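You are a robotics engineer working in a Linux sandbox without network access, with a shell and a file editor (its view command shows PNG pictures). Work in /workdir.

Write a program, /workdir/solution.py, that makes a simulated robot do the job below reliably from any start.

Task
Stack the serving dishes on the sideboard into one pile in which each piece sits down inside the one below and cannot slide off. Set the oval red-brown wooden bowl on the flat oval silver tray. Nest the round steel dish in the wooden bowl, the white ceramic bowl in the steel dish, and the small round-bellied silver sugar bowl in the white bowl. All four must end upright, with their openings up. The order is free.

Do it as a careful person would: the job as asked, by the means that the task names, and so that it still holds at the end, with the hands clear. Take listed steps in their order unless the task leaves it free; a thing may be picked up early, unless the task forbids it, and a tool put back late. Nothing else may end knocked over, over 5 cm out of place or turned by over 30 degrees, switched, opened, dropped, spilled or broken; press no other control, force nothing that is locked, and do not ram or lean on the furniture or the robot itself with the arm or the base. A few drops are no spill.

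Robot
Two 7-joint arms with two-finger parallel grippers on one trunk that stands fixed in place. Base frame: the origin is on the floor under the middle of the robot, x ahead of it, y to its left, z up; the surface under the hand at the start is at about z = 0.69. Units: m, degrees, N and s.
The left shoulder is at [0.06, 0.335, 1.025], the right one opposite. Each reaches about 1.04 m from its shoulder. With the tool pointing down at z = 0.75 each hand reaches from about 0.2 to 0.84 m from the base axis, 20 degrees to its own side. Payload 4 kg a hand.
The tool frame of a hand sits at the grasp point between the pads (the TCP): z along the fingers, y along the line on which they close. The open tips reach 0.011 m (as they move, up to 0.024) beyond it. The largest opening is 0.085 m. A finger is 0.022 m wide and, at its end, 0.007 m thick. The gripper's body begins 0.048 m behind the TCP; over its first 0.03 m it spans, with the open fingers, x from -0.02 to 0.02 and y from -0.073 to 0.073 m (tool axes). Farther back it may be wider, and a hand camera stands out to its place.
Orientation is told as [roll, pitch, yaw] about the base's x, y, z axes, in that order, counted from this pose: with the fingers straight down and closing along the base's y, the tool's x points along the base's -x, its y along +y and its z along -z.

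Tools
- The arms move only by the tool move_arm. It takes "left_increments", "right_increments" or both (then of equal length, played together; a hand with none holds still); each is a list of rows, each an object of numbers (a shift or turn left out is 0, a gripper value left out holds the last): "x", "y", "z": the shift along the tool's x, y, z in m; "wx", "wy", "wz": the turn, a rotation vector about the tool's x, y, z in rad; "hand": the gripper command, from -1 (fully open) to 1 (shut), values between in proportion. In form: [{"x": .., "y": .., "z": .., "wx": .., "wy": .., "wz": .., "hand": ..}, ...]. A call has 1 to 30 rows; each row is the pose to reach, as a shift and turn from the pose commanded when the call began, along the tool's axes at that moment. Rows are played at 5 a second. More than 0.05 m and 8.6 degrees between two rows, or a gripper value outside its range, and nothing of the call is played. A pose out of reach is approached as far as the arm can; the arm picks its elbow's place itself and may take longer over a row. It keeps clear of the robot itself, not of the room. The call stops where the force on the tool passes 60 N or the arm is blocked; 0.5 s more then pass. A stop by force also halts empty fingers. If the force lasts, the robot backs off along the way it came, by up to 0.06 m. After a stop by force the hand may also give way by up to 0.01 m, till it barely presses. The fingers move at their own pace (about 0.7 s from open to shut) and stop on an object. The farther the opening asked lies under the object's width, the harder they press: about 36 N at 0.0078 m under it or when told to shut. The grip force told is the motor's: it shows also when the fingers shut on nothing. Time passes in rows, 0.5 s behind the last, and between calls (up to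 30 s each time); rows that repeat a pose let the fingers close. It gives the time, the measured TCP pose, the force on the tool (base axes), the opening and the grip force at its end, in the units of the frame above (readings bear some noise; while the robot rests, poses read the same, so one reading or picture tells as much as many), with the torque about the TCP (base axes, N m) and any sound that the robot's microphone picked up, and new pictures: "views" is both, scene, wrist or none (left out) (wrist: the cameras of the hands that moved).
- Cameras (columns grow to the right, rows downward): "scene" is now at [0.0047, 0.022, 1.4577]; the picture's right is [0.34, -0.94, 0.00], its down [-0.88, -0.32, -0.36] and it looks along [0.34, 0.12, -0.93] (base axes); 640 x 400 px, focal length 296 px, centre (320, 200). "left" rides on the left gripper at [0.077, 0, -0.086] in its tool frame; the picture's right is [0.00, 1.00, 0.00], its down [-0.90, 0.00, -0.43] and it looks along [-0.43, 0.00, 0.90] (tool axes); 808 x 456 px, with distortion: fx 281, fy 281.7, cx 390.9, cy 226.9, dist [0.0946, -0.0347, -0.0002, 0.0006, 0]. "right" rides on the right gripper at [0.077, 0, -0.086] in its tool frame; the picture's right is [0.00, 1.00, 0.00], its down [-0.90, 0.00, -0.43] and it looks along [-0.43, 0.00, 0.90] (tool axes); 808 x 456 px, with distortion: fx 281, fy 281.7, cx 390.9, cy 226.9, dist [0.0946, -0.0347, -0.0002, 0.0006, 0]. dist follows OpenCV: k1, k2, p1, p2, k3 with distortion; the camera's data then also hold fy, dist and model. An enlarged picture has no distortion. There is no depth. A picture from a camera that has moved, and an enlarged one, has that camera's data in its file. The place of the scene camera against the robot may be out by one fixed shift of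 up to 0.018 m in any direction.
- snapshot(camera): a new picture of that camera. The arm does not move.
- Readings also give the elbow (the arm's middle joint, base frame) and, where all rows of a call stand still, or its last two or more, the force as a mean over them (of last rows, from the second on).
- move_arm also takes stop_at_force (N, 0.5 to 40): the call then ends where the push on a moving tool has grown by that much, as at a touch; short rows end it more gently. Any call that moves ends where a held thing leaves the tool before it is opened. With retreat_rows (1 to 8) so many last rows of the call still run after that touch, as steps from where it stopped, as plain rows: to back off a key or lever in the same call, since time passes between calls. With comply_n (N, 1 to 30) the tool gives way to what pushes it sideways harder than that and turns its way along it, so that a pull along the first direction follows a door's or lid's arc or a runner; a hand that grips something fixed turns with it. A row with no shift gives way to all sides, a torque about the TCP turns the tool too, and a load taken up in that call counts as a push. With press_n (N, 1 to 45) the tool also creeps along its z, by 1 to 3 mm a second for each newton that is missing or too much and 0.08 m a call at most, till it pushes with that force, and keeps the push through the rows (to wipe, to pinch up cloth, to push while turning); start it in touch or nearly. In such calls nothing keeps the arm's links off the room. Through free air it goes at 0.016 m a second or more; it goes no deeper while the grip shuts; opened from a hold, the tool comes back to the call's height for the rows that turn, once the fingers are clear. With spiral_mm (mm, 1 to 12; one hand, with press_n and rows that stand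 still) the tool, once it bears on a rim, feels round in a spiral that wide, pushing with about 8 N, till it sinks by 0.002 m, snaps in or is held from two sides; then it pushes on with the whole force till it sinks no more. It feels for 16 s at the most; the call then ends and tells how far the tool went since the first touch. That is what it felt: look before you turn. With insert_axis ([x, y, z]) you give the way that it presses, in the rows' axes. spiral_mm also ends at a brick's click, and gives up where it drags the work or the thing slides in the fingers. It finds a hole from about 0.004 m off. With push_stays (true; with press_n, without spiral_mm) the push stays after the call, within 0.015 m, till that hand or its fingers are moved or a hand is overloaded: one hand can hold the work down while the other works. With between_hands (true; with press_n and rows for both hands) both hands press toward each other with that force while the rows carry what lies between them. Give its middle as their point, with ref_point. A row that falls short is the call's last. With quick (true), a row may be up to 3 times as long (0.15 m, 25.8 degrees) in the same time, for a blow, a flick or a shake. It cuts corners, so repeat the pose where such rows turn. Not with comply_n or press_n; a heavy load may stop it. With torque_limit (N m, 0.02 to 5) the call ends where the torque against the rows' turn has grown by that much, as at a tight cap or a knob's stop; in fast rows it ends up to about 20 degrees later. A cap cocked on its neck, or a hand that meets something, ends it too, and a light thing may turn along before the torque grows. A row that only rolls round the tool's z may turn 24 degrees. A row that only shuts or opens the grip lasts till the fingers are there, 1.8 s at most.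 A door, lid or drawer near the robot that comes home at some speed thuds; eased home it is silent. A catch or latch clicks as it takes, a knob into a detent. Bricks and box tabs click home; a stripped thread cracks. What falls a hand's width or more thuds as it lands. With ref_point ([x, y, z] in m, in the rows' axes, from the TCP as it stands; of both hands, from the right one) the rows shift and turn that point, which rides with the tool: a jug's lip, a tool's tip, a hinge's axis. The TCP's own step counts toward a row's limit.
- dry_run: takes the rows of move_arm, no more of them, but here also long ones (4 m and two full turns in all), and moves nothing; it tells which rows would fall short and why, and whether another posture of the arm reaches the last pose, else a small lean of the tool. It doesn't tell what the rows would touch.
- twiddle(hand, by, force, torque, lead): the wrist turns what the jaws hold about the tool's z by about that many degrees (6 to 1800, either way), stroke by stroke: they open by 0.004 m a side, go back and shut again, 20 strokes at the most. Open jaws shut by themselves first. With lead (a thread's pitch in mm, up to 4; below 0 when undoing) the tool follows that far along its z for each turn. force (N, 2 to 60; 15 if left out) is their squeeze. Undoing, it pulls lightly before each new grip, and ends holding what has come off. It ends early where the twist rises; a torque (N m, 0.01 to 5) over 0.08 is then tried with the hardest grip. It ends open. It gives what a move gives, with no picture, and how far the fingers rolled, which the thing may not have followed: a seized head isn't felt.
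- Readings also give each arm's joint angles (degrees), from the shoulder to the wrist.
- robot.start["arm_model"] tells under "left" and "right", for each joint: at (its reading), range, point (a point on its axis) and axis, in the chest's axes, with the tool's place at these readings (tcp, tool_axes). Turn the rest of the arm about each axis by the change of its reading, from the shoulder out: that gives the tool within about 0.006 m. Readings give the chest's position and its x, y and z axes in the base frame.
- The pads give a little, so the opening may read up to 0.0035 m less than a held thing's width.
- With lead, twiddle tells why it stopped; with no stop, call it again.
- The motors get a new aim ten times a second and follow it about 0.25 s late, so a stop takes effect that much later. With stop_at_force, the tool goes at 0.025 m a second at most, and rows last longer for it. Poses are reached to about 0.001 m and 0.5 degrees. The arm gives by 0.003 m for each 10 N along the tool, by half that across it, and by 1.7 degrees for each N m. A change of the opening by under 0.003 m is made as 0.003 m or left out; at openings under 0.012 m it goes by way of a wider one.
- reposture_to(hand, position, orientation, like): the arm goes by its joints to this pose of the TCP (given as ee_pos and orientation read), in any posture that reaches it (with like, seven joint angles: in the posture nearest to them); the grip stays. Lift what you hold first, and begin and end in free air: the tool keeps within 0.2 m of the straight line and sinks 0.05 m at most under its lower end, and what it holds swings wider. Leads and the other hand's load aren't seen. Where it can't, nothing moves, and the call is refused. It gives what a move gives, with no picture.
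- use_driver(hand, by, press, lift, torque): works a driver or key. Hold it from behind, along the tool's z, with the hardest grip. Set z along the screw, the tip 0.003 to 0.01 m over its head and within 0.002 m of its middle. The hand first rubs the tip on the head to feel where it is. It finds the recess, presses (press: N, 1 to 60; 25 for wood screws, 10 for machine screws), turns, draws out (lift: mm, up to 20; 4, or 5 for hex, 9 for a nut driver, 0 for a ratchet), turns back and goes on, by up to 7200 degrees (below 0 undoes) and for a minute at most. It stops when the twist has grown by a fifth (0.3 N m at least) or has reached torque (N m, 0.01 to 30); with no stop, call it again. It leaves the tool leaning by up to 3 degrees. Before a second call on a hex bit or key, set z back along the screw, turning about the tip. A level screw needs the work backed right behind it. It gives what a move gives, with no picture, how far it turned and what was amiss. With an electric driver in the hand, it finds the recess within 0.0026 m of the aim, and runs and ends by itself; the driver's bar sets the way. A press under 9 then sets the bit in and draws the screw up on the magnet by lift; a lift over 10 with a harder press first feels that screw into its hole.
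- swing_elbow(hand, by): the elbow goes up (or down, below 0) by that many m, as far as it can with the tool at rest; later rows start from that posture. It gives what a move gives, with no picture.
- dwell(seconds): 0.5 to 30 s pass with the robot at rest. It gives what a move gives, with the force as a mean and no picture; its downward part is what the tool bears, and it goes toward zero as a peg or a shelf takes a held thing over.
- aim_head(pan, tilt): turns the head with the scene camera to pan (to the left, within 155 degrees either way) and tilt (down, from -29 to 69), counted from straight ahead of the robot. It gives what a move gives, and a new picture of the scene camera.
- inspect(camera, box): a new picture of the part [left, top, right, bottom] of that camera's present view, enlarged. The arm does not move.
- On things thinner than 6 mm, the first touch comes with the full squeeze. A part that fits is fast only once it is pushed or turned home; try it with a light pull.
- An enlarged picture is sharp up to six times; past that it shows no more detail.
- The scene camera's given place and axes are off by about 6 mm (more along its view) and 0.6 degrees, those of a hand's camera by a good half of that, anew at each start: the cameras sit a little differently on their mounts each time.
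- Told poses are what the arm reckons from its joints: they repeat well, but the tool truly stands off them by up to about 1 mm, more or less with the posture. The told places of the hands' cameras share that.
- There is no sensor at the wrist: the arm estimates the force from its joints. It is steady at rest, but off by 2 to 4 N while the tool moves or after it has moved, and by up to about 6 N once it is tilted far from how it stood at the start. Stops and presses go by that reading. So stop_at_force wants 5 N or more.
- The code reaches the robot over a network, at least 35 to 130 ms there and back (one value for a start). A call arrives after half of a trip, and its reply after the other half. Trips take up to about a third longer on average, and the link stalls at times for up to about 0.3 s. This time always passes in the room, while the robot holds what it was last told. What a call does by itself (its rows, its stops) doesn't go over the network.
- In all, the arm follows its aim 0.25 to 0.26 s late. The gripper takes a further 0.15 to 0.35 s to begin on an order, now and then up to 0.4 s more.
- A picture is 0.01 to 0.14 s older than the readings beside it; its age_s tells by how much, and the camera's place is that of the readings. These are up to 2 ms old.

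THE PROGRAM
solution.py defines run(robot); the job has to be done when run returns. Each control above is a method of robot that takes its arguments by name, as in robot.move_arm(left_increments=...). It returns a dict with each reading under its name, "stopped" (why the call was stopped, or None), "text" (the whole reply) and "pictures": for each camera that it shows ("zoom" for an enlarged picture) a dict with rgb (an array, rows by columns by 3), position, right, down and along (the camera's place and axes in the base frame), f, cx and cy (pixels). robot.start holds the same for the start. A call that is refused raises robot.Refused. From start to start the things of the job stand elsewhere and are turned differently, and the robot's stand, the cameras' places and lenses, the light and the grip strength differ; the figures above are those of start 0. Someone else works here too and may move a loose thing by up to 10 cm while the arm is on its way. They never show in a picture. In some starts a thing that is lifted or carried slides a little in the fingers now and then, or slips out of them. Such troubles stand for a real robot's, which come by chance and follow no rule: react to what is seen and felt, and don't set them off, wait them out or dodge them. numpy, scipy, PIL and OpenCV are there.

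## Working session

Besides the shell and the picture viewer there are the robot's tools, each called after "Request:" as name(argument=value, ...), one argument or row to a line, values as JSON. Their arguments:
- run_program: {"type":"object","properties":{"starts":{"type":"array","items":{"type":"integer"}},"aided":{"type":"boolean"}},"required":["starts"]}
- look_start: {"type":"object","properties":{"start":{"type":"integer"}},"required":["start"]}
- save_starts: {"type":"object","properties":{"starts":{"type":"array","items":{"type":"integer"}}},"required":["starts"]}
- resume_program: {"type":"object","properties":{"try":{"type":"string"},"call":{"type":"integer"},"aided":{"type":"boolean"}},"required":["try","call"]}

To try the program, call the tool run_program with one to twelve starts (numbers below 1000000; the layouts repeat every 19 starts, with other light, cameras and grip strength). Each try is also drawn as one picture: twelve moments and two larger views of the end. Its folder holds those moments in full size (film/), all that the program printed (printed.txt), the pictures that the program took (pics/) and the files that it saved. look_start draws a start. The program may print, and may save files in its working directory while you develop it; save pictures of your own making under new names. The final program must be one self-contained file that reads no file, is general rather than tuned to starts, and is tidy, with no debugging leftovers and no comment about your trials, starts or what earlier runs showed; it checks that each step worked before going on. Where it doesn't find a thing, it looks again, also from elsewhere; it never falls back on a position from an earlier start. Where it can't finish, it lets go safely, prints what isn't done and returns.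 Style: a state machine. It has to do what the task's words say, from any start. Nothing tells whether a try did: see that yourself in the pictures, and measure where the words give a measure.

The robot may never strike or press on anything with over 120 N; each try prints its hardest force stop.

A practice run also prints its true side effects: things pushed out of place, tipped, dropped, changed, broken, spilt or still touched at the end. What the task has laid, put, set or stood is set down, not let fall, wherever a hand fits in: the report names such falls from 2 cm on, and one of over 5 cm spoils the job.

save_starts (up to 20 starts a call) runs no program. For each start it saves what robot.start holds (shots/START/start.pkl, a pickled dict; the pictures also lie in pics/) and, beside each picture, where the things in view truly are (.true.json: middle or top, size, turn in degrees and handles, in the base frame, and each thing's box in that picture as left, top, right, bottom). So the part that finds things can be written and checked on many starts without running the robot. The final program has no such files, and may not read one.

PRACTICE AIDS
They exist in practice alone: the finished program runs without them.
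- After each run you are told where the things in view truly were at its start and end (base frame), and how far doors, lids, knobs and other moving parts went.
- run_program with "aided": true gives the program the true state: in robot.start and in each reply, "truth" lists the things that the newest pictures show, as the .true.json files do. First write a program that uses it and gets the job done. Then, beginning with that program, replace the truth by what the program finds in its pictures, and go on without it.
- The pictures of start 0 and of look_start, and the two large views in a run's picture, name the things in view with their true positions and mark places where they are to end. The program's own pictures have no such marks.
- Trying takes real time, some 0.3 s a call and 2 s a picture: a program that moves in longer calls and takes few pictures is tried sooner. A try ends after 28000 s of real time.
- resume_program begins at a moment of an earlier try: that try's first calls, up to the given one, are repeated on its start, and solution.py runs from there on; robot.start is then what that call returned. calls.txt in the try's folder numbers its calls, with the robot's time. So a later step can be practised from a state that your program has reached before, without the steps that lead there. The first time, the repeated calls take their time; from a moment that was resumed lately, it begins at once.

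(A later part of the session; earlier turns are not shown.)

```bash
cd /workdir; ls; ls runs | tail -20; cat runs/019_start50/trace.txt | cut -c1-220
```

```text
data
dev
pics
runs
shots
solution.py
src
src_010
src_012
src_017
start0
017_start47
017_start48
017_start49
017_start50
018_start39
018_start41
018_start42
018_start43
018_start44
018_start45
018_start46
018_start48
019_start31
019_start42
019_start50
019_start51
019_start52
019_start53
019_start54
019_start55
 24  59s SWEEP  sugar 1.20/4.4 0.59/6.9 1.20/4.4 e0,0,-1 y1 | white 1.63/4.1 0.79/4.5 1.64/4.1 e0,1,0 | steel 1.66/4.5 0.67/2.0 0.63/4.3 e0,2,0 | wood 1.35/6.2 0.70/6.3 0.63/6.3 e1,1,0 y2 | tray 1.43/6.4 0.73/5.5 0.76/4.
 28  97s CHOOSE right wood->tray side 160->174 yaw -110->-96
 33 107s REACH  1.61/0.7 e0,3,0 y1 | 1.35/0.6 e1,-1,0 y1
 35 110s GRIP   w0.0048 Fz-4
 38 113s CARRY  HELD 1.46/1.1 e2,1,0 t0/1 y1 lean-20 pitch0 deep26 | tray 1.63/1.0 e0,0,0
 41 117s CARRY  HELD 1.44,1.46,1.40,1.36/1.1 e1,-1,0 t1/1 y0 lean-20 pitch1 deep27 | tray 1.40/1.3 e0,5,0
 43 117s CARRY  HELD 1.43,1.48,1.47,1.43/1.2 e-1,2,2 t1/2 y1 lean-21 pitch0 deep25 | tray 1.39/0.6 e0,0,0
 44 121s LOWER  !!@44  row 10 (right hand): the force on the tool changed by as much as | w0.0048 Fz-2
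 49 128s RELEASE **MOVED@45 silver tray [0.322, 0.167, 0.695]->[0.329, 0.168, 0.702] yaw 85.0->90.0 tilt 4 | **MOVED@46 silver tray [0.329, 0.168, 0.702]->[0.336, 0.168, 0.695] yaw 90.0->93.0 tilt 0
 57 146s SURVEY sugar 1.27/2.0 e-2,1,-1 y1 | white 1.20/1.0 e-1,1,0 | steel 1.45/1.4 e0,1,0 | wood 1.39/3.5 e-1,1,-1 t0/1 y1 | tray c1.07 c0.60 e3,3,1
 60 154s CHOOSE right steel->wood side 15->-102 yaw -75->-192
 65 164s REACH  1.64/0.9 e0,1,0 | 1.53/0.8 e-1,0,0
 67 167s GRIP   w0.0044 Fz-4
 70 172s CARRY  HELD 1.38/1.1 e-1,1,-1 t1/2 lean-20 pitch0 deep21 | wood c0.36 1.37/1.0 e0,3,-1 t0/1 y0
 73 176s CARRY  HELD 1.06,1.53,1.53,1.44/1.4 e-1,2,-1 t9/9 lean-23 pitch8 deep15 | wood 1.23/1.1 e1,3,-1 t0/1 y0
 76 180s CARRY  HELD 1.39,1.42,1.42,1.29/1.4 e-1,1,0 lean-24 pitch8 deep15 | wood 1.25/1.4 e1,4,-1 t0/1 y0
 78 180s CARRY  HELD 1.51,1.55,1.55,1.55/1.5 e0,2,0 t0/1 lean-24 pitch8 deep15 | wood 1.08/0.9 1.12/0.9 0.72/0.9 0.64/0.6 e-1,1,-1 t0/1 y1
 79 187s LOWER  w0.0040 Fz-0
 93 214s SURVEY sugar 1.00/3.0 1.01/3.0 0.89/3.0 0.75/3.0 0.41/2.6 e-1,1,-1 y1 | white 1.38/1.0 e0,0,0 | steel 1.44/3.9 e0,0,-1 t0/2 | wood c0.96 c0.96 e-1,1,-1 t0/1 y1 | tray c1.03 c1.01 e3,3,1
 96 225s CHOOSE right white->steel side 120->-117 yaw -150->-27
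101 235s REACH  1.73/0.9 e-1,1,0 | 1.61/0.8 e0,0,0
103 238s GRIP   w0.0036 Fz-4
106 243s CARRY  HELD 1.27/0.8 e-3,-3,0 t1/0 lean-14 pitch-1 deep24 | steel 1.59/1.0 e0,0,-1 t0/2
109 248s CARRY  HELD 1.55,1.69,1.54,1.50/1.4 e1,0,-1 t1/1 lean-14 pitch0 deep24 | steel 1.58/1.0 e0,0,-1 t0/2
112 254s CARRY  HELD 1.69,1.67,1.66,1.39/1.3 e0,0,0 t0/1 lean-14 pitch1 deep24 | steel  e109,-230,-1 t0/2
115 258s CARRY  HELD 1.73,1.64,1.63,1.62/1.5 e0,1,0 t1/1 lean-14 pitch0 deep24 | steel 0.22/0.8 0.71/0.7 0.57/0.7 0.63/1.2 1.59/1.0 e0,0,-1 t0/2
118 262s CARRY  HELD 1.74,1.75,1.74,1.48/1.5 e-1,1,0 lean-14 pitch0 deep25 | steel 1.49/1.3 e0,0,-1 t0/2
120 262s CARRY  HELD 1.76,1.72,1.71,1.51/1.5 e0,1,1 lean-14 pitch0 deep25 | steel 1.44/0.8 e0,1,-1 t0/2
121 268s LOWER  !!@121  row 16 (right hand): the force on the tool changed by as much as | w0.0036 Fz-1
134 293s SURVEY sugar 1.05/2.3 1.03/2.3 1.03/2.3 0.40/3.3 0.39/2.8 e0,1,-1 y1 | white 1.48/3.6 e0,0,-4 t0/2 | steel  e-1,-1,-1 t0/5 | wood c0.76 c0.74 e-1,1,-1 t0/1 y1 | tray c0.96 c0.97 e3,3,1
137 303s CHOOSE left sugar->white side 174->168 yaw 84->78
142 313s REACH  1.42/0.9 e1,0,-1 y1 | 0.28/0.7 e-38,31,-1 y2 | **MOVED@141 silver sugar bowl [0.339, 0.494, 0.729]->[0.384, 0.456, 0.729] yaw -67.0->-68.0 tilt 0 | >>> The sugar bowl isn't between the fingers.
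152 332s SURVEY sugar -0.18/2.4 1.15/2.9 1.15/2.9 0.51/2.4 0.57/2.5 e1,-1,-1 y2 | white 1.45/2.8 e-2,1,-4 t0/2 | steel  e-1,-1,-1 t0/5 | wood c0.71 c0.61 e-1,1,-1 t0/1 y1 | tray c0.97 c0.99 e3,3,1
155 342s CHOOSE left sugar->white side 174->168 yaw 84->78
160 352s REACH  1.41/0.9 e1,-1,-1 y2 | 1.26/0.7 e1,-1,-1 y2
162 356s GRIP   w0.0096 Fz-1
165 358s CARRY  HELD 0.90/1.1 e2,-1,1 t1/0 y3 lean16 pitch-1 deep22 | white 1.38/1.0 e-2,12,-4 t0/2 | !!@165  row 7 (left hand): the held thing left the tool; the commanded p
165 358s CARRY  >>> The sugar bowl slipped out.
176 378s SURVEY sugar -0.19/3.0 0.51/3.3 0.45/3.5 0.45/3.3 0.62/2.4 NONE | white 1.43/2.8 e-1,1,-4 t0/2 | steel  e-1,-1,-1 t0/5 | wood c0.75 c0.67 e-1,1,-1 t0/1 y1 | tray c0.85 c0.80 e3,3,1
201 434s SWEEP  sugar -0.15/4.9 0.56/4.7 0.46/6.6 0.58/2.0 0.43/3.5 NONE | white 1.46/5.7 e-1,-1,-4 t0/2 | steel  e-1,-1,-1 t0/5 | wood c0.72 c0.72 e-1,1,-1 t0/1 y1 | tray c0.81 c0.84 e3,3,1 | >>> Not found: sugar bowl
227 502s SWEEP  sugar -0.17/5.0 0.56/4.7 0.45/6.6 0.59/2.6 0.43/3.4 NONE | white 1.46/5.7 e-1,-1,-4 t0/2 | steel  e-1,-1,-1 t0/5 | wood c0.74 c0.73 e-1,1,-1 t0/1 y1 | tray c0.85 c0.83 e3,3,1 | >>> Not found: sugar bowl
253 562s SWEEP  sugar -0.16/5.0 0.55/4.7 0.47/6.6 0.59/2.6 0.40/3.5 NONE | white 1.45/5.7 e-1,-1,-4 t0/2 | steel  e-1,-1,-1 t0/5 | wood c0.70 c0.70 e-1,1,-1 t0/1 y1 | tray c0.87 c0.83 e3,3,1 | >>> Not found: sugar bowl
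279 624s SWEEP  sugar -0.17/5.0 0.54/4.7 0.47/6.6 0.58/2.6 0.40/3.5 NONE | white 1.47/5.7 e-1,-1,-4 t0/2 | steel  e-1,-1,-1 t0/5 | wood c0.73 c0.72 e-1,1,-1 t0/1 y1 | tray c0.86 c0.86 e3,3,1 | >>> Not found: sugar bowl
279 624s GIVE_UP >>> Not done: the sugar bowl doesn't sit in the white bowl.
```

```bash
cd /workdir; cat src/p1_base.py src/p2_see.py
```

```text
"""Stack the serving dishes: tray, wooden bowl, steel dish, white bowl, sugar bowl.

The hand cameras find each dish by fitting its rim to the pictures. A state machine then
builds the pile from the bottom up, one dish at a time, and checks every step.
"""
from copy import copy
from dataclasses import dataclass
from enum import Enum, auto
from itertools import combinations, product

import cv2
import numpy as np
from scipy.spatial.transform import Rotation

TABLE = 0.69
UP = np.array([0.0, 0.0, 1.0])
TOOL_DOWN = np.diag([-1.0, 1.0, -1.0])
SIDE = {"left": 1.0, "right": -1.0}
FULL_OPENING, ENTRY_OPENING, EXIT_OPENING = 0.085, 0.036, 0.022
TIP = 0.024  # shut fingertips beyond the TCP
WRIST = 0.31  # middle of the wrist behind the TCP


# ---------------------------------------------------------------- dishes and poses

@dataclass(frozen=True)
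class Dish:
    name: str
    colour: str
    a: float  # outer half axes of the rim
    b: float
    height: float
    profile: tuple  # how far the outside stands out from the rim, at even steps down to the foot, in mm
    line: tuple  # a second line that shows inside: how far in from the rim and how far under it
    seat: float = 0.0  # height of the rim over the rim of the dish below, when nested
    lean: float = 0.0  # outward lean of fingers that pinch the wall, in degrees
    depth: float = 0.0  # how far the fingertips go below the rim
    handles: tuple = ()  # where handles end on the x axis
    squareness: float = 2.0  # exponent of the rim's outline

    @property
    def oval(self):
        return self.a != self.b

    @property
    def span(self):
        return max([self.a, *self.handles])

    def rim(self, grow=0.0, count=48):
        points = ring(1, 1, 0, count)
        points /= np.linalg.norm(points, self.squareness, axis=1, keepdims=True)
        return points * (self.a + grow, self.b + grow, 0)

    def rings(self, count):
        """The outside of the dish as rings from the rim down."""
        depths = np.linspace(0, self.height, len(self.profile))
        return np.array([self.rim(grow / 1000, count) - depth * UP for grow, depth in zip(self.profile, depths)])


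TRAY = Dish("silver tray", "metal", 0.138, 0.0683, 0.011, (0, -6), (0.001, 0.001), squareness=2.7)
WOOD = Dish("wooden bowl", "red", 0.117, 0.0775, 0.058, (0, -1, -5, -10, -14, -21, -33), (0.004, 0.002),
            seat=0.050, lean=20, depth=0.027, handles=(0.143, -0.143))
STEEL = Dish("steel dish", "metal", 0.0755, 0.0755, 0.042, (0, -3, -5, -7, -9, -11, -14), (0.0125, 0.029),
             seat=0.008, lean=19, depth=0.024)
WHITE = Dish("white bowl", "white", 0.0783, 0.0783, 0.059, (0, -0.5, -3, -6, -9, -15, -33), (0.003, 0.001),
             seat=0.031, lean=14, depth=0.026)
SUGAR = Dish("sugar bowl", "dark", 0.0365, 0.0365, 0.077, (0, 2, 7, 8, 3, -3, -11), (0.003, 0.009),
             seat=0.024, lean=-16, depth=0.023, handles=(0.067,))
PILE = (TRAY, WOOD, STEEL, WHITE, SUGAR)
NEXT = dict(zip(PILE, PILE[1:]))


@dataclass(frozen=True)
class Pose:
    """A place and three axes. For a dish: the middle of its rim, with z out of the opening."""
    p: np.ndarray
    R: np.ndarray

    def __matmul__(self, other):
        return Pose(self.p + self.R @ other.p, self.R @ other.R)

    def inverse(self):
        return Pose(-self.R.T @ self.p, self.R.T)

    def shifted(self, by):
        return Pose(self.p + by, self.R)

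    def place(self, points):
        return points @ self.R.T + self.p

    @property
    def yaw(self):
        return np.degrees(np.arctan2(self.R[1, 0], self.R[0, 0]))

    @property
    def tilt(self):
        return np.degrees(np.arccos(np.clip(self.R[2, 2], -1, 1)))


def other(hand):
    return "left" if hand == "right" else "right"


def turn(axes, degrees):
    return Rotation.from_euler(axes, degrees, degrees=True).as_matrix()


def wrapped(degrees, period=360):
    return (degrees + period / 2) % period - period / 2


def between(first, last, share):
    change = Rotation.from_matrix(last.R @ first.R.T).as_rotvec()
    return Pose(first.p + share * (last.p - first.p), Rotation.from_rotvec(share * change).as_matrix() @ first.R)


def apart(first, last):
    """Distance (m) and angle (degrees) between two poses."""
    return np.linalg.norm(last.p - first.p), np.degrees(Rotation.from_matrix(last.R @ first.R.T).magnitude())


def aside(first, last):
    """Distance between two poses as seen from above."""
    return np.linalg.norm((last.p - first.p)[:2])


def level(p, yaw=0.0):
    return Pose(np.asarray(p, float), turn("z", yaw))


def ring(a, b, z=0.0, count=48):
    t = np.linspace(0, 2 * np.pi, count, endpoint=False)
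    return np.c_[a * np.cos(t), b * np.sin(t), np.full(count, z)]


def outward(outline):
    """Unit normals of a level, closed outline."""
    normals = np.cross(np.roll(outline, -1, 0) - np.roll(outline, 1, 0), UP)
    return normals / np.linalg.norm(normals, axis=1, keepdims=True)


def body(dish, count=24):
    """Points on the outside of a dish, in its own frame."""
    return dish.rings(count)[::min(3, len(dish.profile) - 1)].reshape(-1, 3)


def handles(dish):
    """Points on a dish's flat tabs or on its loop of a handle."""
    ys, zs = ((-0.018, 0, 0.018), (-0.004,)) if dish.oval else ((0,), (-0.015, -0.035))
    return np.array([[x, y, z] for end in dish.handles for x in np.linspace(end, 0.85 * end, 3)
                     for y in ys for z in zs]).reshape(-1, 3)


# ---------------------------------------------------------------- seeing

SURE, LIKELY, FAINT = 1.12, 0.8, 0.52  # qualities of a sighting

# Straight edges on one half of the open hand that its camera sees, end to end, in the tool frame
HAND_EDGES = np.reshape([
    11.5, 43.7, 4.8, 11.5, 43.7, -27.6,      -10.7, 42.7, 5.1, -10.7, 42.6, -26.7,
    11.4, 48.9, 4.8, 11.4, 49.0, -27.2,      6.8, 42.5, 9.6, -5.3, 42.6, 9.8,
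    11.5, 43.8, -27.7, 11.4, 48.4, -27.8,    7.4, 44.3, -27.8, 7.4, 48.0, -27.5,
    13.9, 33.4, -45.2, 13.9, 26.0, -53.9,    12.4, 1.2, -52.4, 12.4, 7.7, -50.7,
    12.4, 8.2, -50.7, 12.4, 15.0, -50.7,     12.3, 14.8, -50.8, 12.4, 14.8, -53.0], (-1, 2, 3)) / 1000


def ramp(value, zero, one):
    return np.clip((value - zero) / (one - zero), 0, 1)


def packed(image):
    """An image with values from -1 to 1, in one byte each."""
    return np.rint(127 * np.clip(image, -1, 1) + 128).astype(np.uint8)


def unpacked(image):
    return (image.astype(np.float32) - 128) / 127


def sample(image, pixels):
    """The values of a packed image at some pixels; zero outside it."""
    return unpacked(cv2.remap(image, pixels, None, cv2.INTER_LINEAR, borderValue=(128, 128, 128)))


def colour_classes(log):
    """How well each pixel of a logarithmic picture fits each colour, from 0 to 1."""
    r, g, b = cv2.split(cv2.GaussianBlur(log, (0, 0), 1.0))
    red, yellow = r - g, g - b
    table = ramp(yellow, 0.55, 0.8) * ramp(red, 0.62, 0.52)
    table_light = float(np.average(g, weights=table * np.exp(2 * g) + 1))
    return {"shaded": 1 - table,
            "red": ramp(red, 0.38, 0.52) * ramp(red - yellow, -0.35, -0.1),
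            "metal": ramp(yellow, 0.8, 0.6) * ramp(red, 0.42, 0.3) * ramp(g, 2.9, 3.4),
            "white": ramp(red + yellow, 0.5, 0.3) * ramp(g, 4.3, 4.8),
            "dark": ramp(g - table_light, -0.3, -0.65)}


def edge_field(log, blur):
    """Edge direction as a double angle; its length is near 1 on the crest of an edge."""
    smooth = cv2.GaussianBlur(log, (0, 0), blur)
    gx, gy = (cv2.Scharr(smooth, -1, *order, scale=1 / 32) for order in ((1, 0), (0, 1)))
    xx, yy, xy = ((first * second).sum(2) for first, second in ((gx, gx), (gy, gy), (gx, gy)))
    strength = np.sqrt(xx + yy) + 1e-6
    crest = cv2.dilate(strength, np.ones((5, 5), np.uint8)) + 0.03 / (1 + blur)
    return np.dstack([xx - yy, 2 * xy]) / (strength * crest)[..., None]


class View:
    """One picture of a hand camera, as packed images of its tones, colours, edges and of what no hand hides."""

    def __init__(self, picture, hidden_by):
        self.origin = np.array(picture["position"], float)
        self.axes = np.array([picture["right"], picture["down"], picture["along"]], float)
        self.focal = np.array([picture["f"], picture.get("fy", picture["f"])], np.float32)
        self.centre = np.array([picture["cx"], picture["cy"]], np.float32)
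        self.dist = [float(k) for k in picture.get("dist", [0] * 5)]
        log = np.log(cv2.GaussianBlur(picture["rgb"].astype(np.float32), (0, 0), 0.7) + 12)
        self.tones = packed((log - 4.1) / 1.6)
        self.colours = {name: packed(image) for name, image in colour_classes(log).items()}
        self.edges = [packed(edge_field(log, blur)) for blur in (0.6, 2.0)]
        self.clear = packed(np.ones(log.shape[:2]))
        self.clear = self.clear_of(hidden_by, 6)

    def blurred(self):
        """The view with coarse edges alone, for a dish so near that small errors of its shape look large."""
        view = copy(self)
        view.edges = [self.edges[1]] * 2
        return view

    def local(self, points):
        return (points - self.origin) @ self.axes.T

    def lens(self, local):
        """Pixels of points in the camera's axes; those that it can't see land far outside."""
        local = local.astype(np.float32)
        depth = np.maximum(local[..., 2], 1e-3)
        x, y = local[..., 0] / depth, local[..., 1] / depth
        k1, k2, p1, p2, k3 = self.dist
        r2 = np.minimum(x * x + y * y, 3.0)
        gain = 1 + r2 * (k1 + r2 * (k2 + r2 * k3))
        bent = np.stack([x * gain + 2 * p1 * x * y + p2 * (r2 + 2 * x * x),
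                         y * gain + p1 * (r2 + 2 * y * y) + 2 * p2 * x * y], -1)
        return np.clip(bent * self.focal + self.centre, -4000, 4000)

    def project(self, points):
        return self.lens(self.local(points))

    def remount(self, mount):
        """Correct the camera's place by a shift and a turn along its own axes."""
        self.origin = self.origin + mount[:3] @ self.axes
        self.axes = Rotation.from_rotvec(mount[3:]).as_matrix().T @ self.axes

    def features(self):
        """Rays in the camera's axes, and descriptors, of distinct spots in the picture."""
        grey = cv2.createCLAHE(2.0, (6, 4)).apply(self.tones.mean(2).astype(np.uint8))
        spots, descriptors = cv2.SIFT_create(2000, contrastThreshold=0.02).detectAndCompute(grey, self.clear - packed(0))
        if len(spots) < 2:
            return None
        bent = (np.array([spot.pt for spot in spots]) - 0.25 - self.centre) / self.focal
        flat = cv2.undistortPoints(bent[:, None], np.eye(3), np.array(self.dist))[:, 0]
        rays = np.c_[flat, np.ones(len(flat))]
        return rays / np.linalg.norm(rays, axis=1, keepdims=True), descriptors

    def clear_of(self, bodies, margin):
        """The clear part of the picture, less what some convex bodies cover."""
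        covered = np.zeros_like(self.clear)
        for points in bodies:
            ahead = points[self.local(points)[:, 2] > 0.01]
            if len(ahead) > 2:
                cv2.fillConvexPoly(covered, cv2.convexHull(self.project(ahead).round().astype(np.int32)), 1)
        return np.where(cv2.dilate(covered, np.ones((2 * margin + 1,) * 2, np.uint8)), packed(0), self.clear)

    def bare_wood(self):
        """A packed image of where the sideboard's top shows."""
        wooden = (unpacked(self.colours["shaded"]) < 0.5) & (unpacked(self.clear) > 0)
        green = unpacked(self.tones[..., 1])
        bright = green > (np.median(green[wooden]) - 0.28 if wooden.any() else 1)
        return cv2.erode(packed(wooden & bright), np.ones((5, 5), np.uint8))


def along_edge(field, pixels, ahead):
    """Near 1 where an edge of the picture runs from each pixel toward the one ahead of it."""
    dx, dy = np.moveaxis(ahead - pixels, -1, 0)
    value = sample(field, pixels)
    return (value[..., 0] * (dy * dy - dx * dx) - value[..., 1] * 2 * dx * dy) / (dx * dx + dy * dy + 1e-9)


def climb(merit, rounds, count):
    """The best six numbers near zero, by cross-entropy search; merit(tries, coarse) rates many at once."""
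    rng = np.random.default_rng(0)
    mean, root = np.zeros(6), np.eye(6)
    for done in range(rounds):
        tries = mean + rng.standard_normal((count, 6)) @ root.T
        best = tries[np.argsort(-merit(tries, done < rounds // 3))[:count // 12]]
        root = np.linalg.cholesky((best - mean).T @ (best - mean) / len(best) + 1e-5 * np.eye(6))
        mean = best.mean(0)
    return mean


def mount_from_scene(views):
    """A camera's error on its mount and the doubt that is left: rays to the same spot from two views must meet."""
    doubt = np.array([0.0025] * 3 + [0.005] * 3)
    found = [(view, *features) for view in views if (features := view.features())]
    pairs = []
    for (first, rays1, described1), (second, rays2, described2) in combinations(found, 2):
        matches = [(m.queryIdx, m.trainIdx) for m, runner_up in cv2.BFMatcher().knnMatch(described1, described2, k=2)
                   if m.distance < 0.8 * runner_up.distance]
        if matches:
            i, j = np.transpose(matches)
            pairs.append((first, second, rays1[i], rays2[j]))

    def misses(mount):
        R = Rotation.from_rotvec(mount[3:]).as_matrix()
        parts = [[]]
        for first, second, rays1, rays2 in pairs:
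            base = second.origin - first.origin + mount[:3] @ (second.axes - first.axes)
            rays1, rays2 = rays1 @ R.T @ first.axes, rays2 @ R.T @ second.axes
            normal1, normal2 = np.cross(base, rays1), np.cross(base, rays2)
            parts.append((normal1 * rays2).sum(1) / np.sqrt((normal1 ** 2 + normal2 ** 2).sum(1)) * first.focal[0])
        return np.concatenate(parts)

    miss = misses(np.zeros(6))
    slope = np.stack([misses(step) - miss for step in np.diag(doubt)], 1)
    x = np.zeros(6)
    for tolerance in np.geomspace(3, 0.6, 25):
        weight = np.exp(-0.5 * ((miss + slope @ x) / tolerance) ** 2) / (3 * tolerance ** 2)
        covariance = np.linalg.inv(slope.T @ (slope * weight[:, None]) + np.eye(6))
        x = -covariance @ slope.T @ (weight * miss)
    return x * doubt, doubt[:, None] * np.linalg.cholesky(covariance)


def mount_error(views, tool):
    """Sharpen that with the edges of the open hand, which stand still in the views; tool belongs to the last."""
    mount, doubt = mount_from_scene(views)
    ends = np.concatenate([HAND_EDGES, HAND_EDGES * (1, -1, 1)])
    points = views[-1].local(tool.place(np.linspace(ends[:, 0], ends[:, 1], 8)))
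    fields = np.mean([view.edges for view in views], 0).round().astype(np.uint8)

    def merit(tries, coarse):
        mounts = mount + 3 * tries @ doubt.T
        seen = (points - mounts[:, None, None, :3]) @ Rotation.from_rotvec(mounts[:, 3:]).as_matrix()[:, None]
        pixels = views[-1].lens(seen)
        on_edge = along_edge(fields[int(coarse)], *(part.reshape(len(tries), -1, 2) for part in (pixels[:, :-1], pixels[:, 1:])))
        return on_edge.mean(1) - 0.01 * (tries ** 2).sum(1)

    return mount + 3 * doubt @ climb(merit, 15, 1500)


def box(xs, ys, zs):
    return np.array([[x, y, z] for x in xs for y in ys for z in zs])


def finger_parts(opening):
    """Convex parts of the hand that its own camera sees, in the tool frame."""
    half = opening / 2
    parts = [box((-0.02, 0.02), (-0.03, 0.03), (-0.1, -0.062))]
    for s in (1, -1):
        parts.append(box((-0.012, 0.012), (s * half, s * (half + 0.01)), (-0.03, TIP - 0.15 * opening)))
        parts.append(np.vstack([box((-0.016, 0.016), (s * half, s * (half + 0.027)), (-0.03,)),
                                box((-0.018, 0.018), (s * 0.4 * half, s * 0.065), (-0.07,))]))
    return parts


class Fit:
    """Rates poses of one dish against some views, leaving out what other things hide."""

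    def __init__(self, dish, views, hidden_by=(), colour=None):
        self.dish, self.views, self.colour = dish, views, colour or dish.colour
        self.clear = [view.clear_of(hidden_by, 2) for view in views]
        self.rings = dish.rings(40).astype(np.float32)
        self.normals = outward(self.rings[0])
        self.mouth = dish.rim(-0.01, 40)
        self.line = dish.rim(-dish.line[0], 40) - dish.line[1] * UP

    def silhouette(self, eyes):
        """For each eye, given in the dish's frame, the outermost point that it sees on each meridian."""
        out = (self.rings * self.normals).sum(2) - (eyes @ self.normals.T)[:, None]
        down = np.maximum(eyes[:, 2, None] - self.rings[:, 0, 2], 0.001)
        return self.rings[(out / down[..., None]).argmax(1), np.arange(len(self.normals))]

    def rate(self, p, R, coarse):
        """Per pose, the evidence for it and the number of whole outlines that the views show."""
        evidence, seen = np.zeros(len(p)), np.zeros(len(p))
        for view, clear in zip(self.views, self.clear):
            origins, axes = view.local(p)[:, None], (view.axes @ R).transpose(0, 2, 1)

            def pixels(points):
                return view.lens(points @ axes + origins)

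            def on_edge(px, ahead):
                return (along_edge(view.edges[coarse], px, ahead) * sample(clear, px)).mean(1)

            def on_ring(points):
                px = pixels(points)
                return on_edge(px, px + np.roll(px, 1, 1) - np.roll(px, -1, 1))

            def coloured(points):
                px = pixels(points)
                return ((sample(view.colours[self.colour], px) - 0.5) * sample(clear, px)).mean(1)

            outline = self.silhouette(((view.origin - p)[:, None] @ R)[:, 0])
            outline_px = pixels(outline)
            seen += sample(clear, outline_px).mean(1)
            evidence += 0.7 * on_edge(outline_px, pixels(outline + 0.002 * np.cross(UP, self.normals)))
            evidence += 0.35 * (on_ring(self.rings[0]) + on_ring(self.line))
            evidence += 0.7 * coloured(self.mouth[::2]) + 0.3 * coloured(0.5 * self.rings[0, ::5])
            evidence -= 0.5 * coloured((outline + 0.007 * self.normals)[:, 1::2])
        return evidence, seen

    def refine(self, start, spread, frame=None, rounds=12, count=400):
        """Best pose near start; spread is the doubt about its shift (m) and turn (degrees) in a frame."""
        frame = frame or level(start.p)

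        def poses(tries):
            steps = tries * spread
            R = Rotation.from_rotvec(steps[:, 3:] @ frame.R.T, degrees=True).as_matrix()
            return frame.place(steps[:, :3]) + R @ (start.p - frame.p), R @ start.R

        def merit(tries, coarse):
            evidence, seen = self.rate(*poses(tries), coarse)
            return evidence / max(np.median(seen), 1) - 0.01 * (tries ** 2).sum(1)

        p, R = poses(climb(merit, rounds, count)[None])
        evidence, seen = self.rate(p, R, False)
        pose = Pose(p[0], R[0])
        if not self.dish.oval:
            pose = Pose(pose.p, pose.R @ turn("z", -(start.inverse() @ pose).yaw))
        return Sighting(pose, evidence[0] / max(seen[0], 0.3), seen[0])

    def face_handle(self, pose):
        """The pose turned so that its x axis lies along the handle, which stands out from what is beside it."""
        turned = [pose @ level(np.zeros(3), yaw) for yaw in range(0, 360, 3)]
        spoke = np.array([[0.051, 0, -0.011], [0.057, 0, -0.012], [0.063, 0, -0.017], [0.065, 0, -0.025]])
        contrast, seen = 0, 0.5
        for view, clear in zip(self.views, self.clear):
            lines = [view.project(np.array([each.place(spoke + (0, side, 0)) for each in turned]))
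                     for side in (0, -0.008, 0.008)]
            middle, left, right = (sample(view.tones, px) for px in lines)
            visible = np.min([sample(clear, px) for px in lines], 0)
            ridge = np.sqrt(np.maximum(((middle - left) * (middle - right)).sum(2), 0))
            contrast += (np.minimum(ridge, 0.375) * visible).mean(1)
            seen += visible.mean(1)
        return turned[np.argmax(contrast / seen)]

    def search(self, height, low, high, keep=3):
        """The likeliest level poses with the rim at this height, between two corners (x, y)."""
        dish = self.dish
        step = dish.b / 8
        xy = np.mgrid[low[0]:high[0]:step, low[1]:high[1]:step].reshape(2, -1).T
        p = np.c_[xy, np.full(len(xy), height)]
        within, around = ring(0.75 * dish.b, 0.75 * dish.b, 0, 8), ring(dish.a + 0.02, dish.a + 0.02, 0, 8)
        tint, seen = np.zeros(len(p)), np.ones(len(p))
        for view, clear in zip(self.views, self.clear):
            colour = packed((unpacked(view.colours[self.colour]) - 0.5) * unpacked(clear))
            for part in np.array_split(np.arange(len(p)), 1 + len(p) // 20000):
                inner, outer = view.project(p[part, None] + within), view.project(p[part, None] + around)
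                tint[part] += (sample(colour, inner) - 0.7 * sample(colour, outer)).mean(1)
                seen[part] += sample(clear, inner).mean(1)
        p = p[np.argsort(-tint / seen)[:1500]]
        yaws = np.arange(0, 180, 10) if dish.oval else [0]
        ratings = [self.rate(p, turn("z", yaw)[None], True) for yaw in yaws]
        merit = np.array([evidence / (seen + 0.5) for evidence, seen in ratings])
        found = []
        for _ in range(keep):
            i, j = np.unravel_index(merit.argmax(), merit.shape)
            found.append(level(p[j], yaws[i]))
            merit[:, np.linalg.norm(p - p[j], axis=1) < 0.6 * dish.b] = -9
        return found


@dataclass(frozen=True)
class Sighting:
    pose: Pose
    quality: float
    seen: float

    @property
    def support(self):
        """Above zero where the views speak for the pose, below where they speak against it."""
        return (self.quality - LIKELY) * self.seen
```

```bash
cd /workdir; cat src/p3_map.py src/p4_arms.py
```

```text
# ---------------------------------------------------------------- what is in the way

CELL = 0.005
CORNER = np.array([0.0, -1.0])
GRID = np.mgrid[0:0.9:CELL, -1.0:1.0:CELL].transpose(1, 2, 0)
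LEVELS = np.arange(0, 0.33, 0.01)


def cells(points):
    index = np.rint((points[..., :2] - CORNER) / CELL).astype(int)
    return np.clip(index[..., 0], 0, GRID.shape[0] - 1), np.clip(index[..., 1], 0, GRID.shape[1] - 1)


def distance_to(mask):
    return cv2.distanceTransform((~mask).astype(np.uint8), cv2.DIST_L2, 5).clip(0, 1000) * CELL


def footprint(dish, pose):
    mask = np.zeros(GRID.shape[:2], np.uint8)
    cv2.fillConvexPoly(mask, cv2.convexHull(np.stack(cells(pose.place(body(dish)))[::-1], 1).astype(np.int32)), 1)
    for point in np.transpose(cells(pose.place(handles(dish)))):
        cv2.circle(mask, (int(point[1]), int(point[0])), 1, 1, -1)
    return mask > 0


def top_of(dish, pose):
    return pose.place(dish.rim())[:, 2].max() - TABLE


def carve(heights, views, poses):
    """Lower the bounds on the clutter's height: where a camera sees bare wood, the air before it is free."""
    for view in views:
        bare = view.bare_wood()
        for height in LEVELS:
            free = sample(bare, view.project(np.dstack([GRID, np.full(heights.shape, TABLE + height)]))) > 0.5
            heights[free] = np.minimum(heights[free], height)
    for dish, pose in poses.items():
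        distance = distance_to(footprint(dish, pose))
        heights[(distance == 0) | (distance < 0.04) & (heights < top_of(dish, pose) + 0.025)] = 0
    heights[(heights < 0.055) | (GRID[..., 0] < min(pose.p[0] for pose in poses.values()))] = 0


class Room:
    """The clutter and the dishes that stay put, as obstacles."""

    MARGIN = 0.022

    def __init__(self, clutter, poses):
        self.heights = walls = cv2.morphologyEx(clutter, cv2.MORPH_CLOSE, np.ones((27, 27), np.uint8))
        self.carry_floor = np.full(clutter.shape, TABLE + 0.022)
        for dish, pose in poses.items():
            mask, top = footprint(dish, pose), top_of(dish, pose)
            self.heights = np.maximum(self.heights, mask * top)
            walls = np.maximum(walls, (mask & (distance_to(~mask) <= 2 * CELL)) * top)
            ramp_up = TABLE + top + 0.018 - np.maximum(distance_to(mask) - 0.03, 0)
            self.carry_floor = np.maximum(self.carry_floor, ramp_up)
        self.gaps = np.array([distance_to(walls > height) - distance_to(walls <= height) for height in LEVELS])

    def crowding(self, points):
        """How badly each set of points cuts into the margin round the obstacles."""
        layer = np.clip((points[..., 2] - TABLE - 0.004) // LEVELS[1], 0, len(LEVELS) - 1).astype(int)
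        return (np.maximum(1 - self.gaps[(layer, *cells(points))] / self.MARGIN, 0) ** 2).sum(-1)

    def shortfall(self, points):
        """How far each set of points has to rise to pass well over everything near it."""
        roof = cv2.dilate(self.heights.astype(np.float32), np.ones((11, 11), np.uint8))
        return np.maximum(TABLE + roof[cells(points)] + 0.025 - points[..., 2], 0).max(-1)

    def is_free(self, dish, pose):
        """Whether nothing stands under a dish."""
        return not self.heights[footprint(dish, pose)].any()

    def free_spot(self, dish, near, front, span):
        """A roomy place for a dish close to a point, behind x = front and within span along y, or None."""
        room = np.minimum(distance_to(self.heights > 0) - dish.span, 0.05)
        cost = np.linalg.norm(GRID - near[:2], axis=2) - 8 * room
        cost[(room < 0) | (GRID[..., 0] < front) | (GRID[..., 1] < span[0]) | (GRID[..., 1] > span[1])] = np.inf
        best = np.unravel_index(cost.argmin(), cost.shape)
        return np.r_[GRID[best], TABLE + dish.height] if np.isfinite(cost[best]) else None


# ---------------------------------------------------------------- planning

def hand_points(opening):
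    """Points on the outside of a hand with its camera and wrist, in the tool frame."""
    half = opening / 2
    return np.vstack([box((-0.011, 0.011), (-half - 0.007, 0, half + 0.007), (TIP,)),
                      box((-0.015, 0.015), (-half - 0.025, half + 0.025), (-0.025,)),
                      box((-0.02, 0.02), (-0.073, 0.073), (-0.052,)),
                      box((0.065, 0.1), (-0.018, 0.018), (-0.078,)),
                      box((0.045, 0.075), (-0.052, 0, 0.052), (-0.14,)),
                      ring(0.042, 0.042, -0.085, 8), ring(0.045, 0.045, -0.18, 8), ring(0.055, 0.055, -0.3, 8)])


def grasps(dish):
    """Tool poses in the dish's frame that pinch its wall, each with a cost for how the weight twists it."""
    wall = dish.rim(-0.002, 24)
    for point, normal in zip(wall, outward(wall)):
        if all(point[0] * np.sign(end) < 0.55 * dish.a for end in dish.handles):
            for flip in (0, 180):
                R = turn("zxz", (flip, -dish.lean, np.degrees(np.arctan2(-normal[0], normal[1])))) @ TOOL_DOWN
                yield Pose(point + R[:, 2] * (dish.depth - TIP), R), 50 * abs(np.cross(point, normal)[2])


def backed(tool, by):
    return tool.shifted(-by * tool.R[:, 2])


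def shoulder(hand):
    return np.array([0.06, SIDE[hand] * 0.335, 1.025])


def wrist_twist(hand, tool):
    """The tool's yaw as the middle of the wrist's range and the twist away from that, in degrees."""
    out = tool.p - shoulder(hand)
    middle = 0.85 * np.degrees(np.arctan2(out[1], out[0])) + SIDE[hand] * 127
    return middle, wrapped(Pose(tool.p, tool.R @ TOOL_DOWN).yaw - middle)


def swing(hand, first, last):
    """The turn about the vertical from one tool pose to another, the way round that the wrist allows."""
    return sum(wrist_twist(hand, last)) - sum(wrist_twist(hand, first))


def stretch(hand, wrists):
    """Cost of places of the wrist that are far from its shoulder or close to either shoulder."""
    own, far = (np.linalg.norm(wrists - shoulder(each), axis=-1) for each in (hand, other(hand)))
    return 6 * np.maximum(np.max([(own - 0.65) / 0.085, (0.34 - own) / 0.1, (0.24 - far) / 0.11], 0), 0) ** 3


def strain(hand, tool):
    """Cost of a pose that lies near the limits of the arm."""
    return stretch(hand, backed(tool, WRIST).p) + (max(abs(wrist_twist(hand, tool)[1]) - 110, 0) / 30) ** 2


def flight(hand, start, goal, room, opening):
    """Waypoints for an empty hand: up as far as needed, across, and straight down."""
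    angle = swing(hand, start, goal)
    unswung = Pose(goal.p, turn("z", -angle) @ goal.R)
    shares = np.linspace(0, 1, 16)
    poses = [Pose(pose.p, turn("z", share * angle) @ pose.R) for share in shares
             for pose in [between(start, unswung, share)]]
    points = hand_points(opening)
    needed = np.array([pose.p[2] for pose in poses]) + room.shortfall(np.array([pose.place(points) for pose in poses]))
    heights = (needed - 0.04 * np.maximum(abs(np.subtract.outer(range(16), range(16))) - 1, 0)).max(1)
    heights = np.minimum(heights, max(needed.max(), start.p[2], goal.p[2]))
    return [pose.shifted((height - pose.p[2]) * UP) for pose, height in zip(poses, heights)] + [goal]


def haul(hand, dish, start, target, held, room, front):
    """Cost and tool waypoints of a low, level carry round the clutter, ending above the target."""
    grip = held.inverse()
    angle = swing(hand, start @ grip, target @ grip)
    yaw = target.yaw - angle
    legs = [(0, 1, 6), (1, 2, 22), (2, 3, 5)]
    shares = np.concatenate([np.linspace(first, last, count, endpoint=False) for first, last, count in legs] + [[3]])
    frames = [level(np.zeros(3), yaw + angle * np.clip(share - 1, 0, 1)) for share in shares]
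    shape = np.vstack([dish.rim(0, 20), handles(dish), body(dish, 12)[12:], grip.place(hand_points(0.01))])
    shapes = np.array([frame.place(shape) for frame in frames])

    def detours(radii):
        return [np.zeros(3)] + [point for radius in radii for point in ring(radius, radius, 0, 8)]

    corners = np.array([[start.p, start.p + out, target.p + back, target.p]
                        for out, back in product(detours((0.04, 0.09, 0.15, 0.22)), detours((0.05,)))])
    blend = np.maximum(1 - abs(shares[:, None] - np.arange(4)), 0)
    paths = blend @ corners
    foot = room.carry_floor[cells(paths[:, :, None] + shapes[:, :20 + len(handles(dish))])].max(2)
    paths[..., 2] = foot + dish.height
    steps = np.linalg.norm(np.diff(paths, axis=1), axis=2) + 0.1 * np.radians(abs(angle)) * np.diff(np.clip(shares, 1, 2))
    over_edge = np.maximum(front - paths[..., 0], 0) / 0.03
    burden = 1 + 12 * room.crowding(paths[:, :, None] + shapes) + 10 * (foot - TABLE) + over_edge ** 2
    wrists = paths + [frame.place(backed(grip, WRIST).p) for frame in frames]
    costs = (steps * (burden[:, 1:] + burden[:, :-1]) / 2).sum(1) + stretch(hand, wrists[:, 1:-1]).max(1)
    best = costs.argmin()
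    return costs[best], [frame.shifted(p) @ grip for frame, p in zip(frames, paths[best])]


# ---------------------------------------------------------------- moving

def paced(start, waypoints, step):
    """Rows along the waypoints that start and end softly and lie at most step apart."""
    poses = [start, *waypoints]
    efforts = [max(distance / step, angle / min(8.0, 250 * step), 1e-6) for distance, angle in map(apart, poses, waypoints)]
    marks = np.r_[0, np.cumsum(efforts)]
    count = int(np.ceil(marks[-1] * np.pi / 2))
    places = np.interp(marks[-1] * (1 - np.cos(np.pi * np.arange(1, count + 1) / count)) / 2, marks, range(len(poses)))
    return [between(poses[i], poses[i + 1], place - i) for place in places for i in [min(int(place), len(poses) - 2)]]


class Arms:
    """Moves the hands through poses in the base frame and keeps the newest readings."""

    def __init__(self, robot):
        self.robot = robot
        self.readings = dict(robot.start)

    def call(self, control, **arguments):
        reply = getattr(self.robot, control)(**arguments)
        self.readings.update(reply)
        return reply

    def tool(self, hand):
        return Pose(np.array(self.readings[hand + "_ee_pos"], float),
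                    turn("xyz", self.readings[hand + "_orientation"]) @ TOOL_DOWN)

    def opening(self, hand):
        return self.readings[hand + "_grip_width"]

    def holding(self, hand):
        return 0.001 < self.opening(hand) < 0.016 and self.readings[hand + "_grip_force"] > 8

    def rows(self, hand, poses):
        back, before, rows = self.tool(hand).inverse(), np.zeros(3), []
        for pose in poses:
            step = back @ pose
            spin = Rotation.from_matrix(step.R).as_rotvec()
            long_way = spin * (1 - 2 * np.pi / max(np.linalg.norm(spin), 1e-9))
            before = min(spin, long_way, key=lambda option: np.linalg.norm(option - before))
            rows.append(dict(zip(("x", "y", "z", "wx", "wy", "wz"), map(float, [*step.p, *before]))))
        return {hand + "_increments": rows}

    def move(self, hand, waypoints, step=0.045, guard=None):
        """Go through the waypoints. True if the last one was reached without a stop."""
        poses = paced(self.tool(hand), waypoints, step)
        options = {"stop_at_force": guard} if guard else {}
        for first in range(0, len(poses), 30):
            part = poses[first:first + 30]
            reply = self.call("move_arm", **self.rows(hand, part), **options)
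            distance, angle = apart(self.tool(hand), part[-1])
            if reply["stopped"] or distance > 0.006 or angle > 3:
                return False
        return True

    def can_reach(self, hand, waypoints):
        chosen = [waypoints[i] for i in np.unique(np.linspace(0, len(waypoints) - 1, 30).round().astype(int))]
        return "short" not in self.robot.dry_run(**self.rows(hand, chosen))["text"]

    def grip(self, hand, opening):
        order = float(np.clip(1 - 2 * opening / FULL_OPENING, -1, 1))
        self.call("move_arm", **{hand + "_increments": [{"hand": order}] * 3})
```

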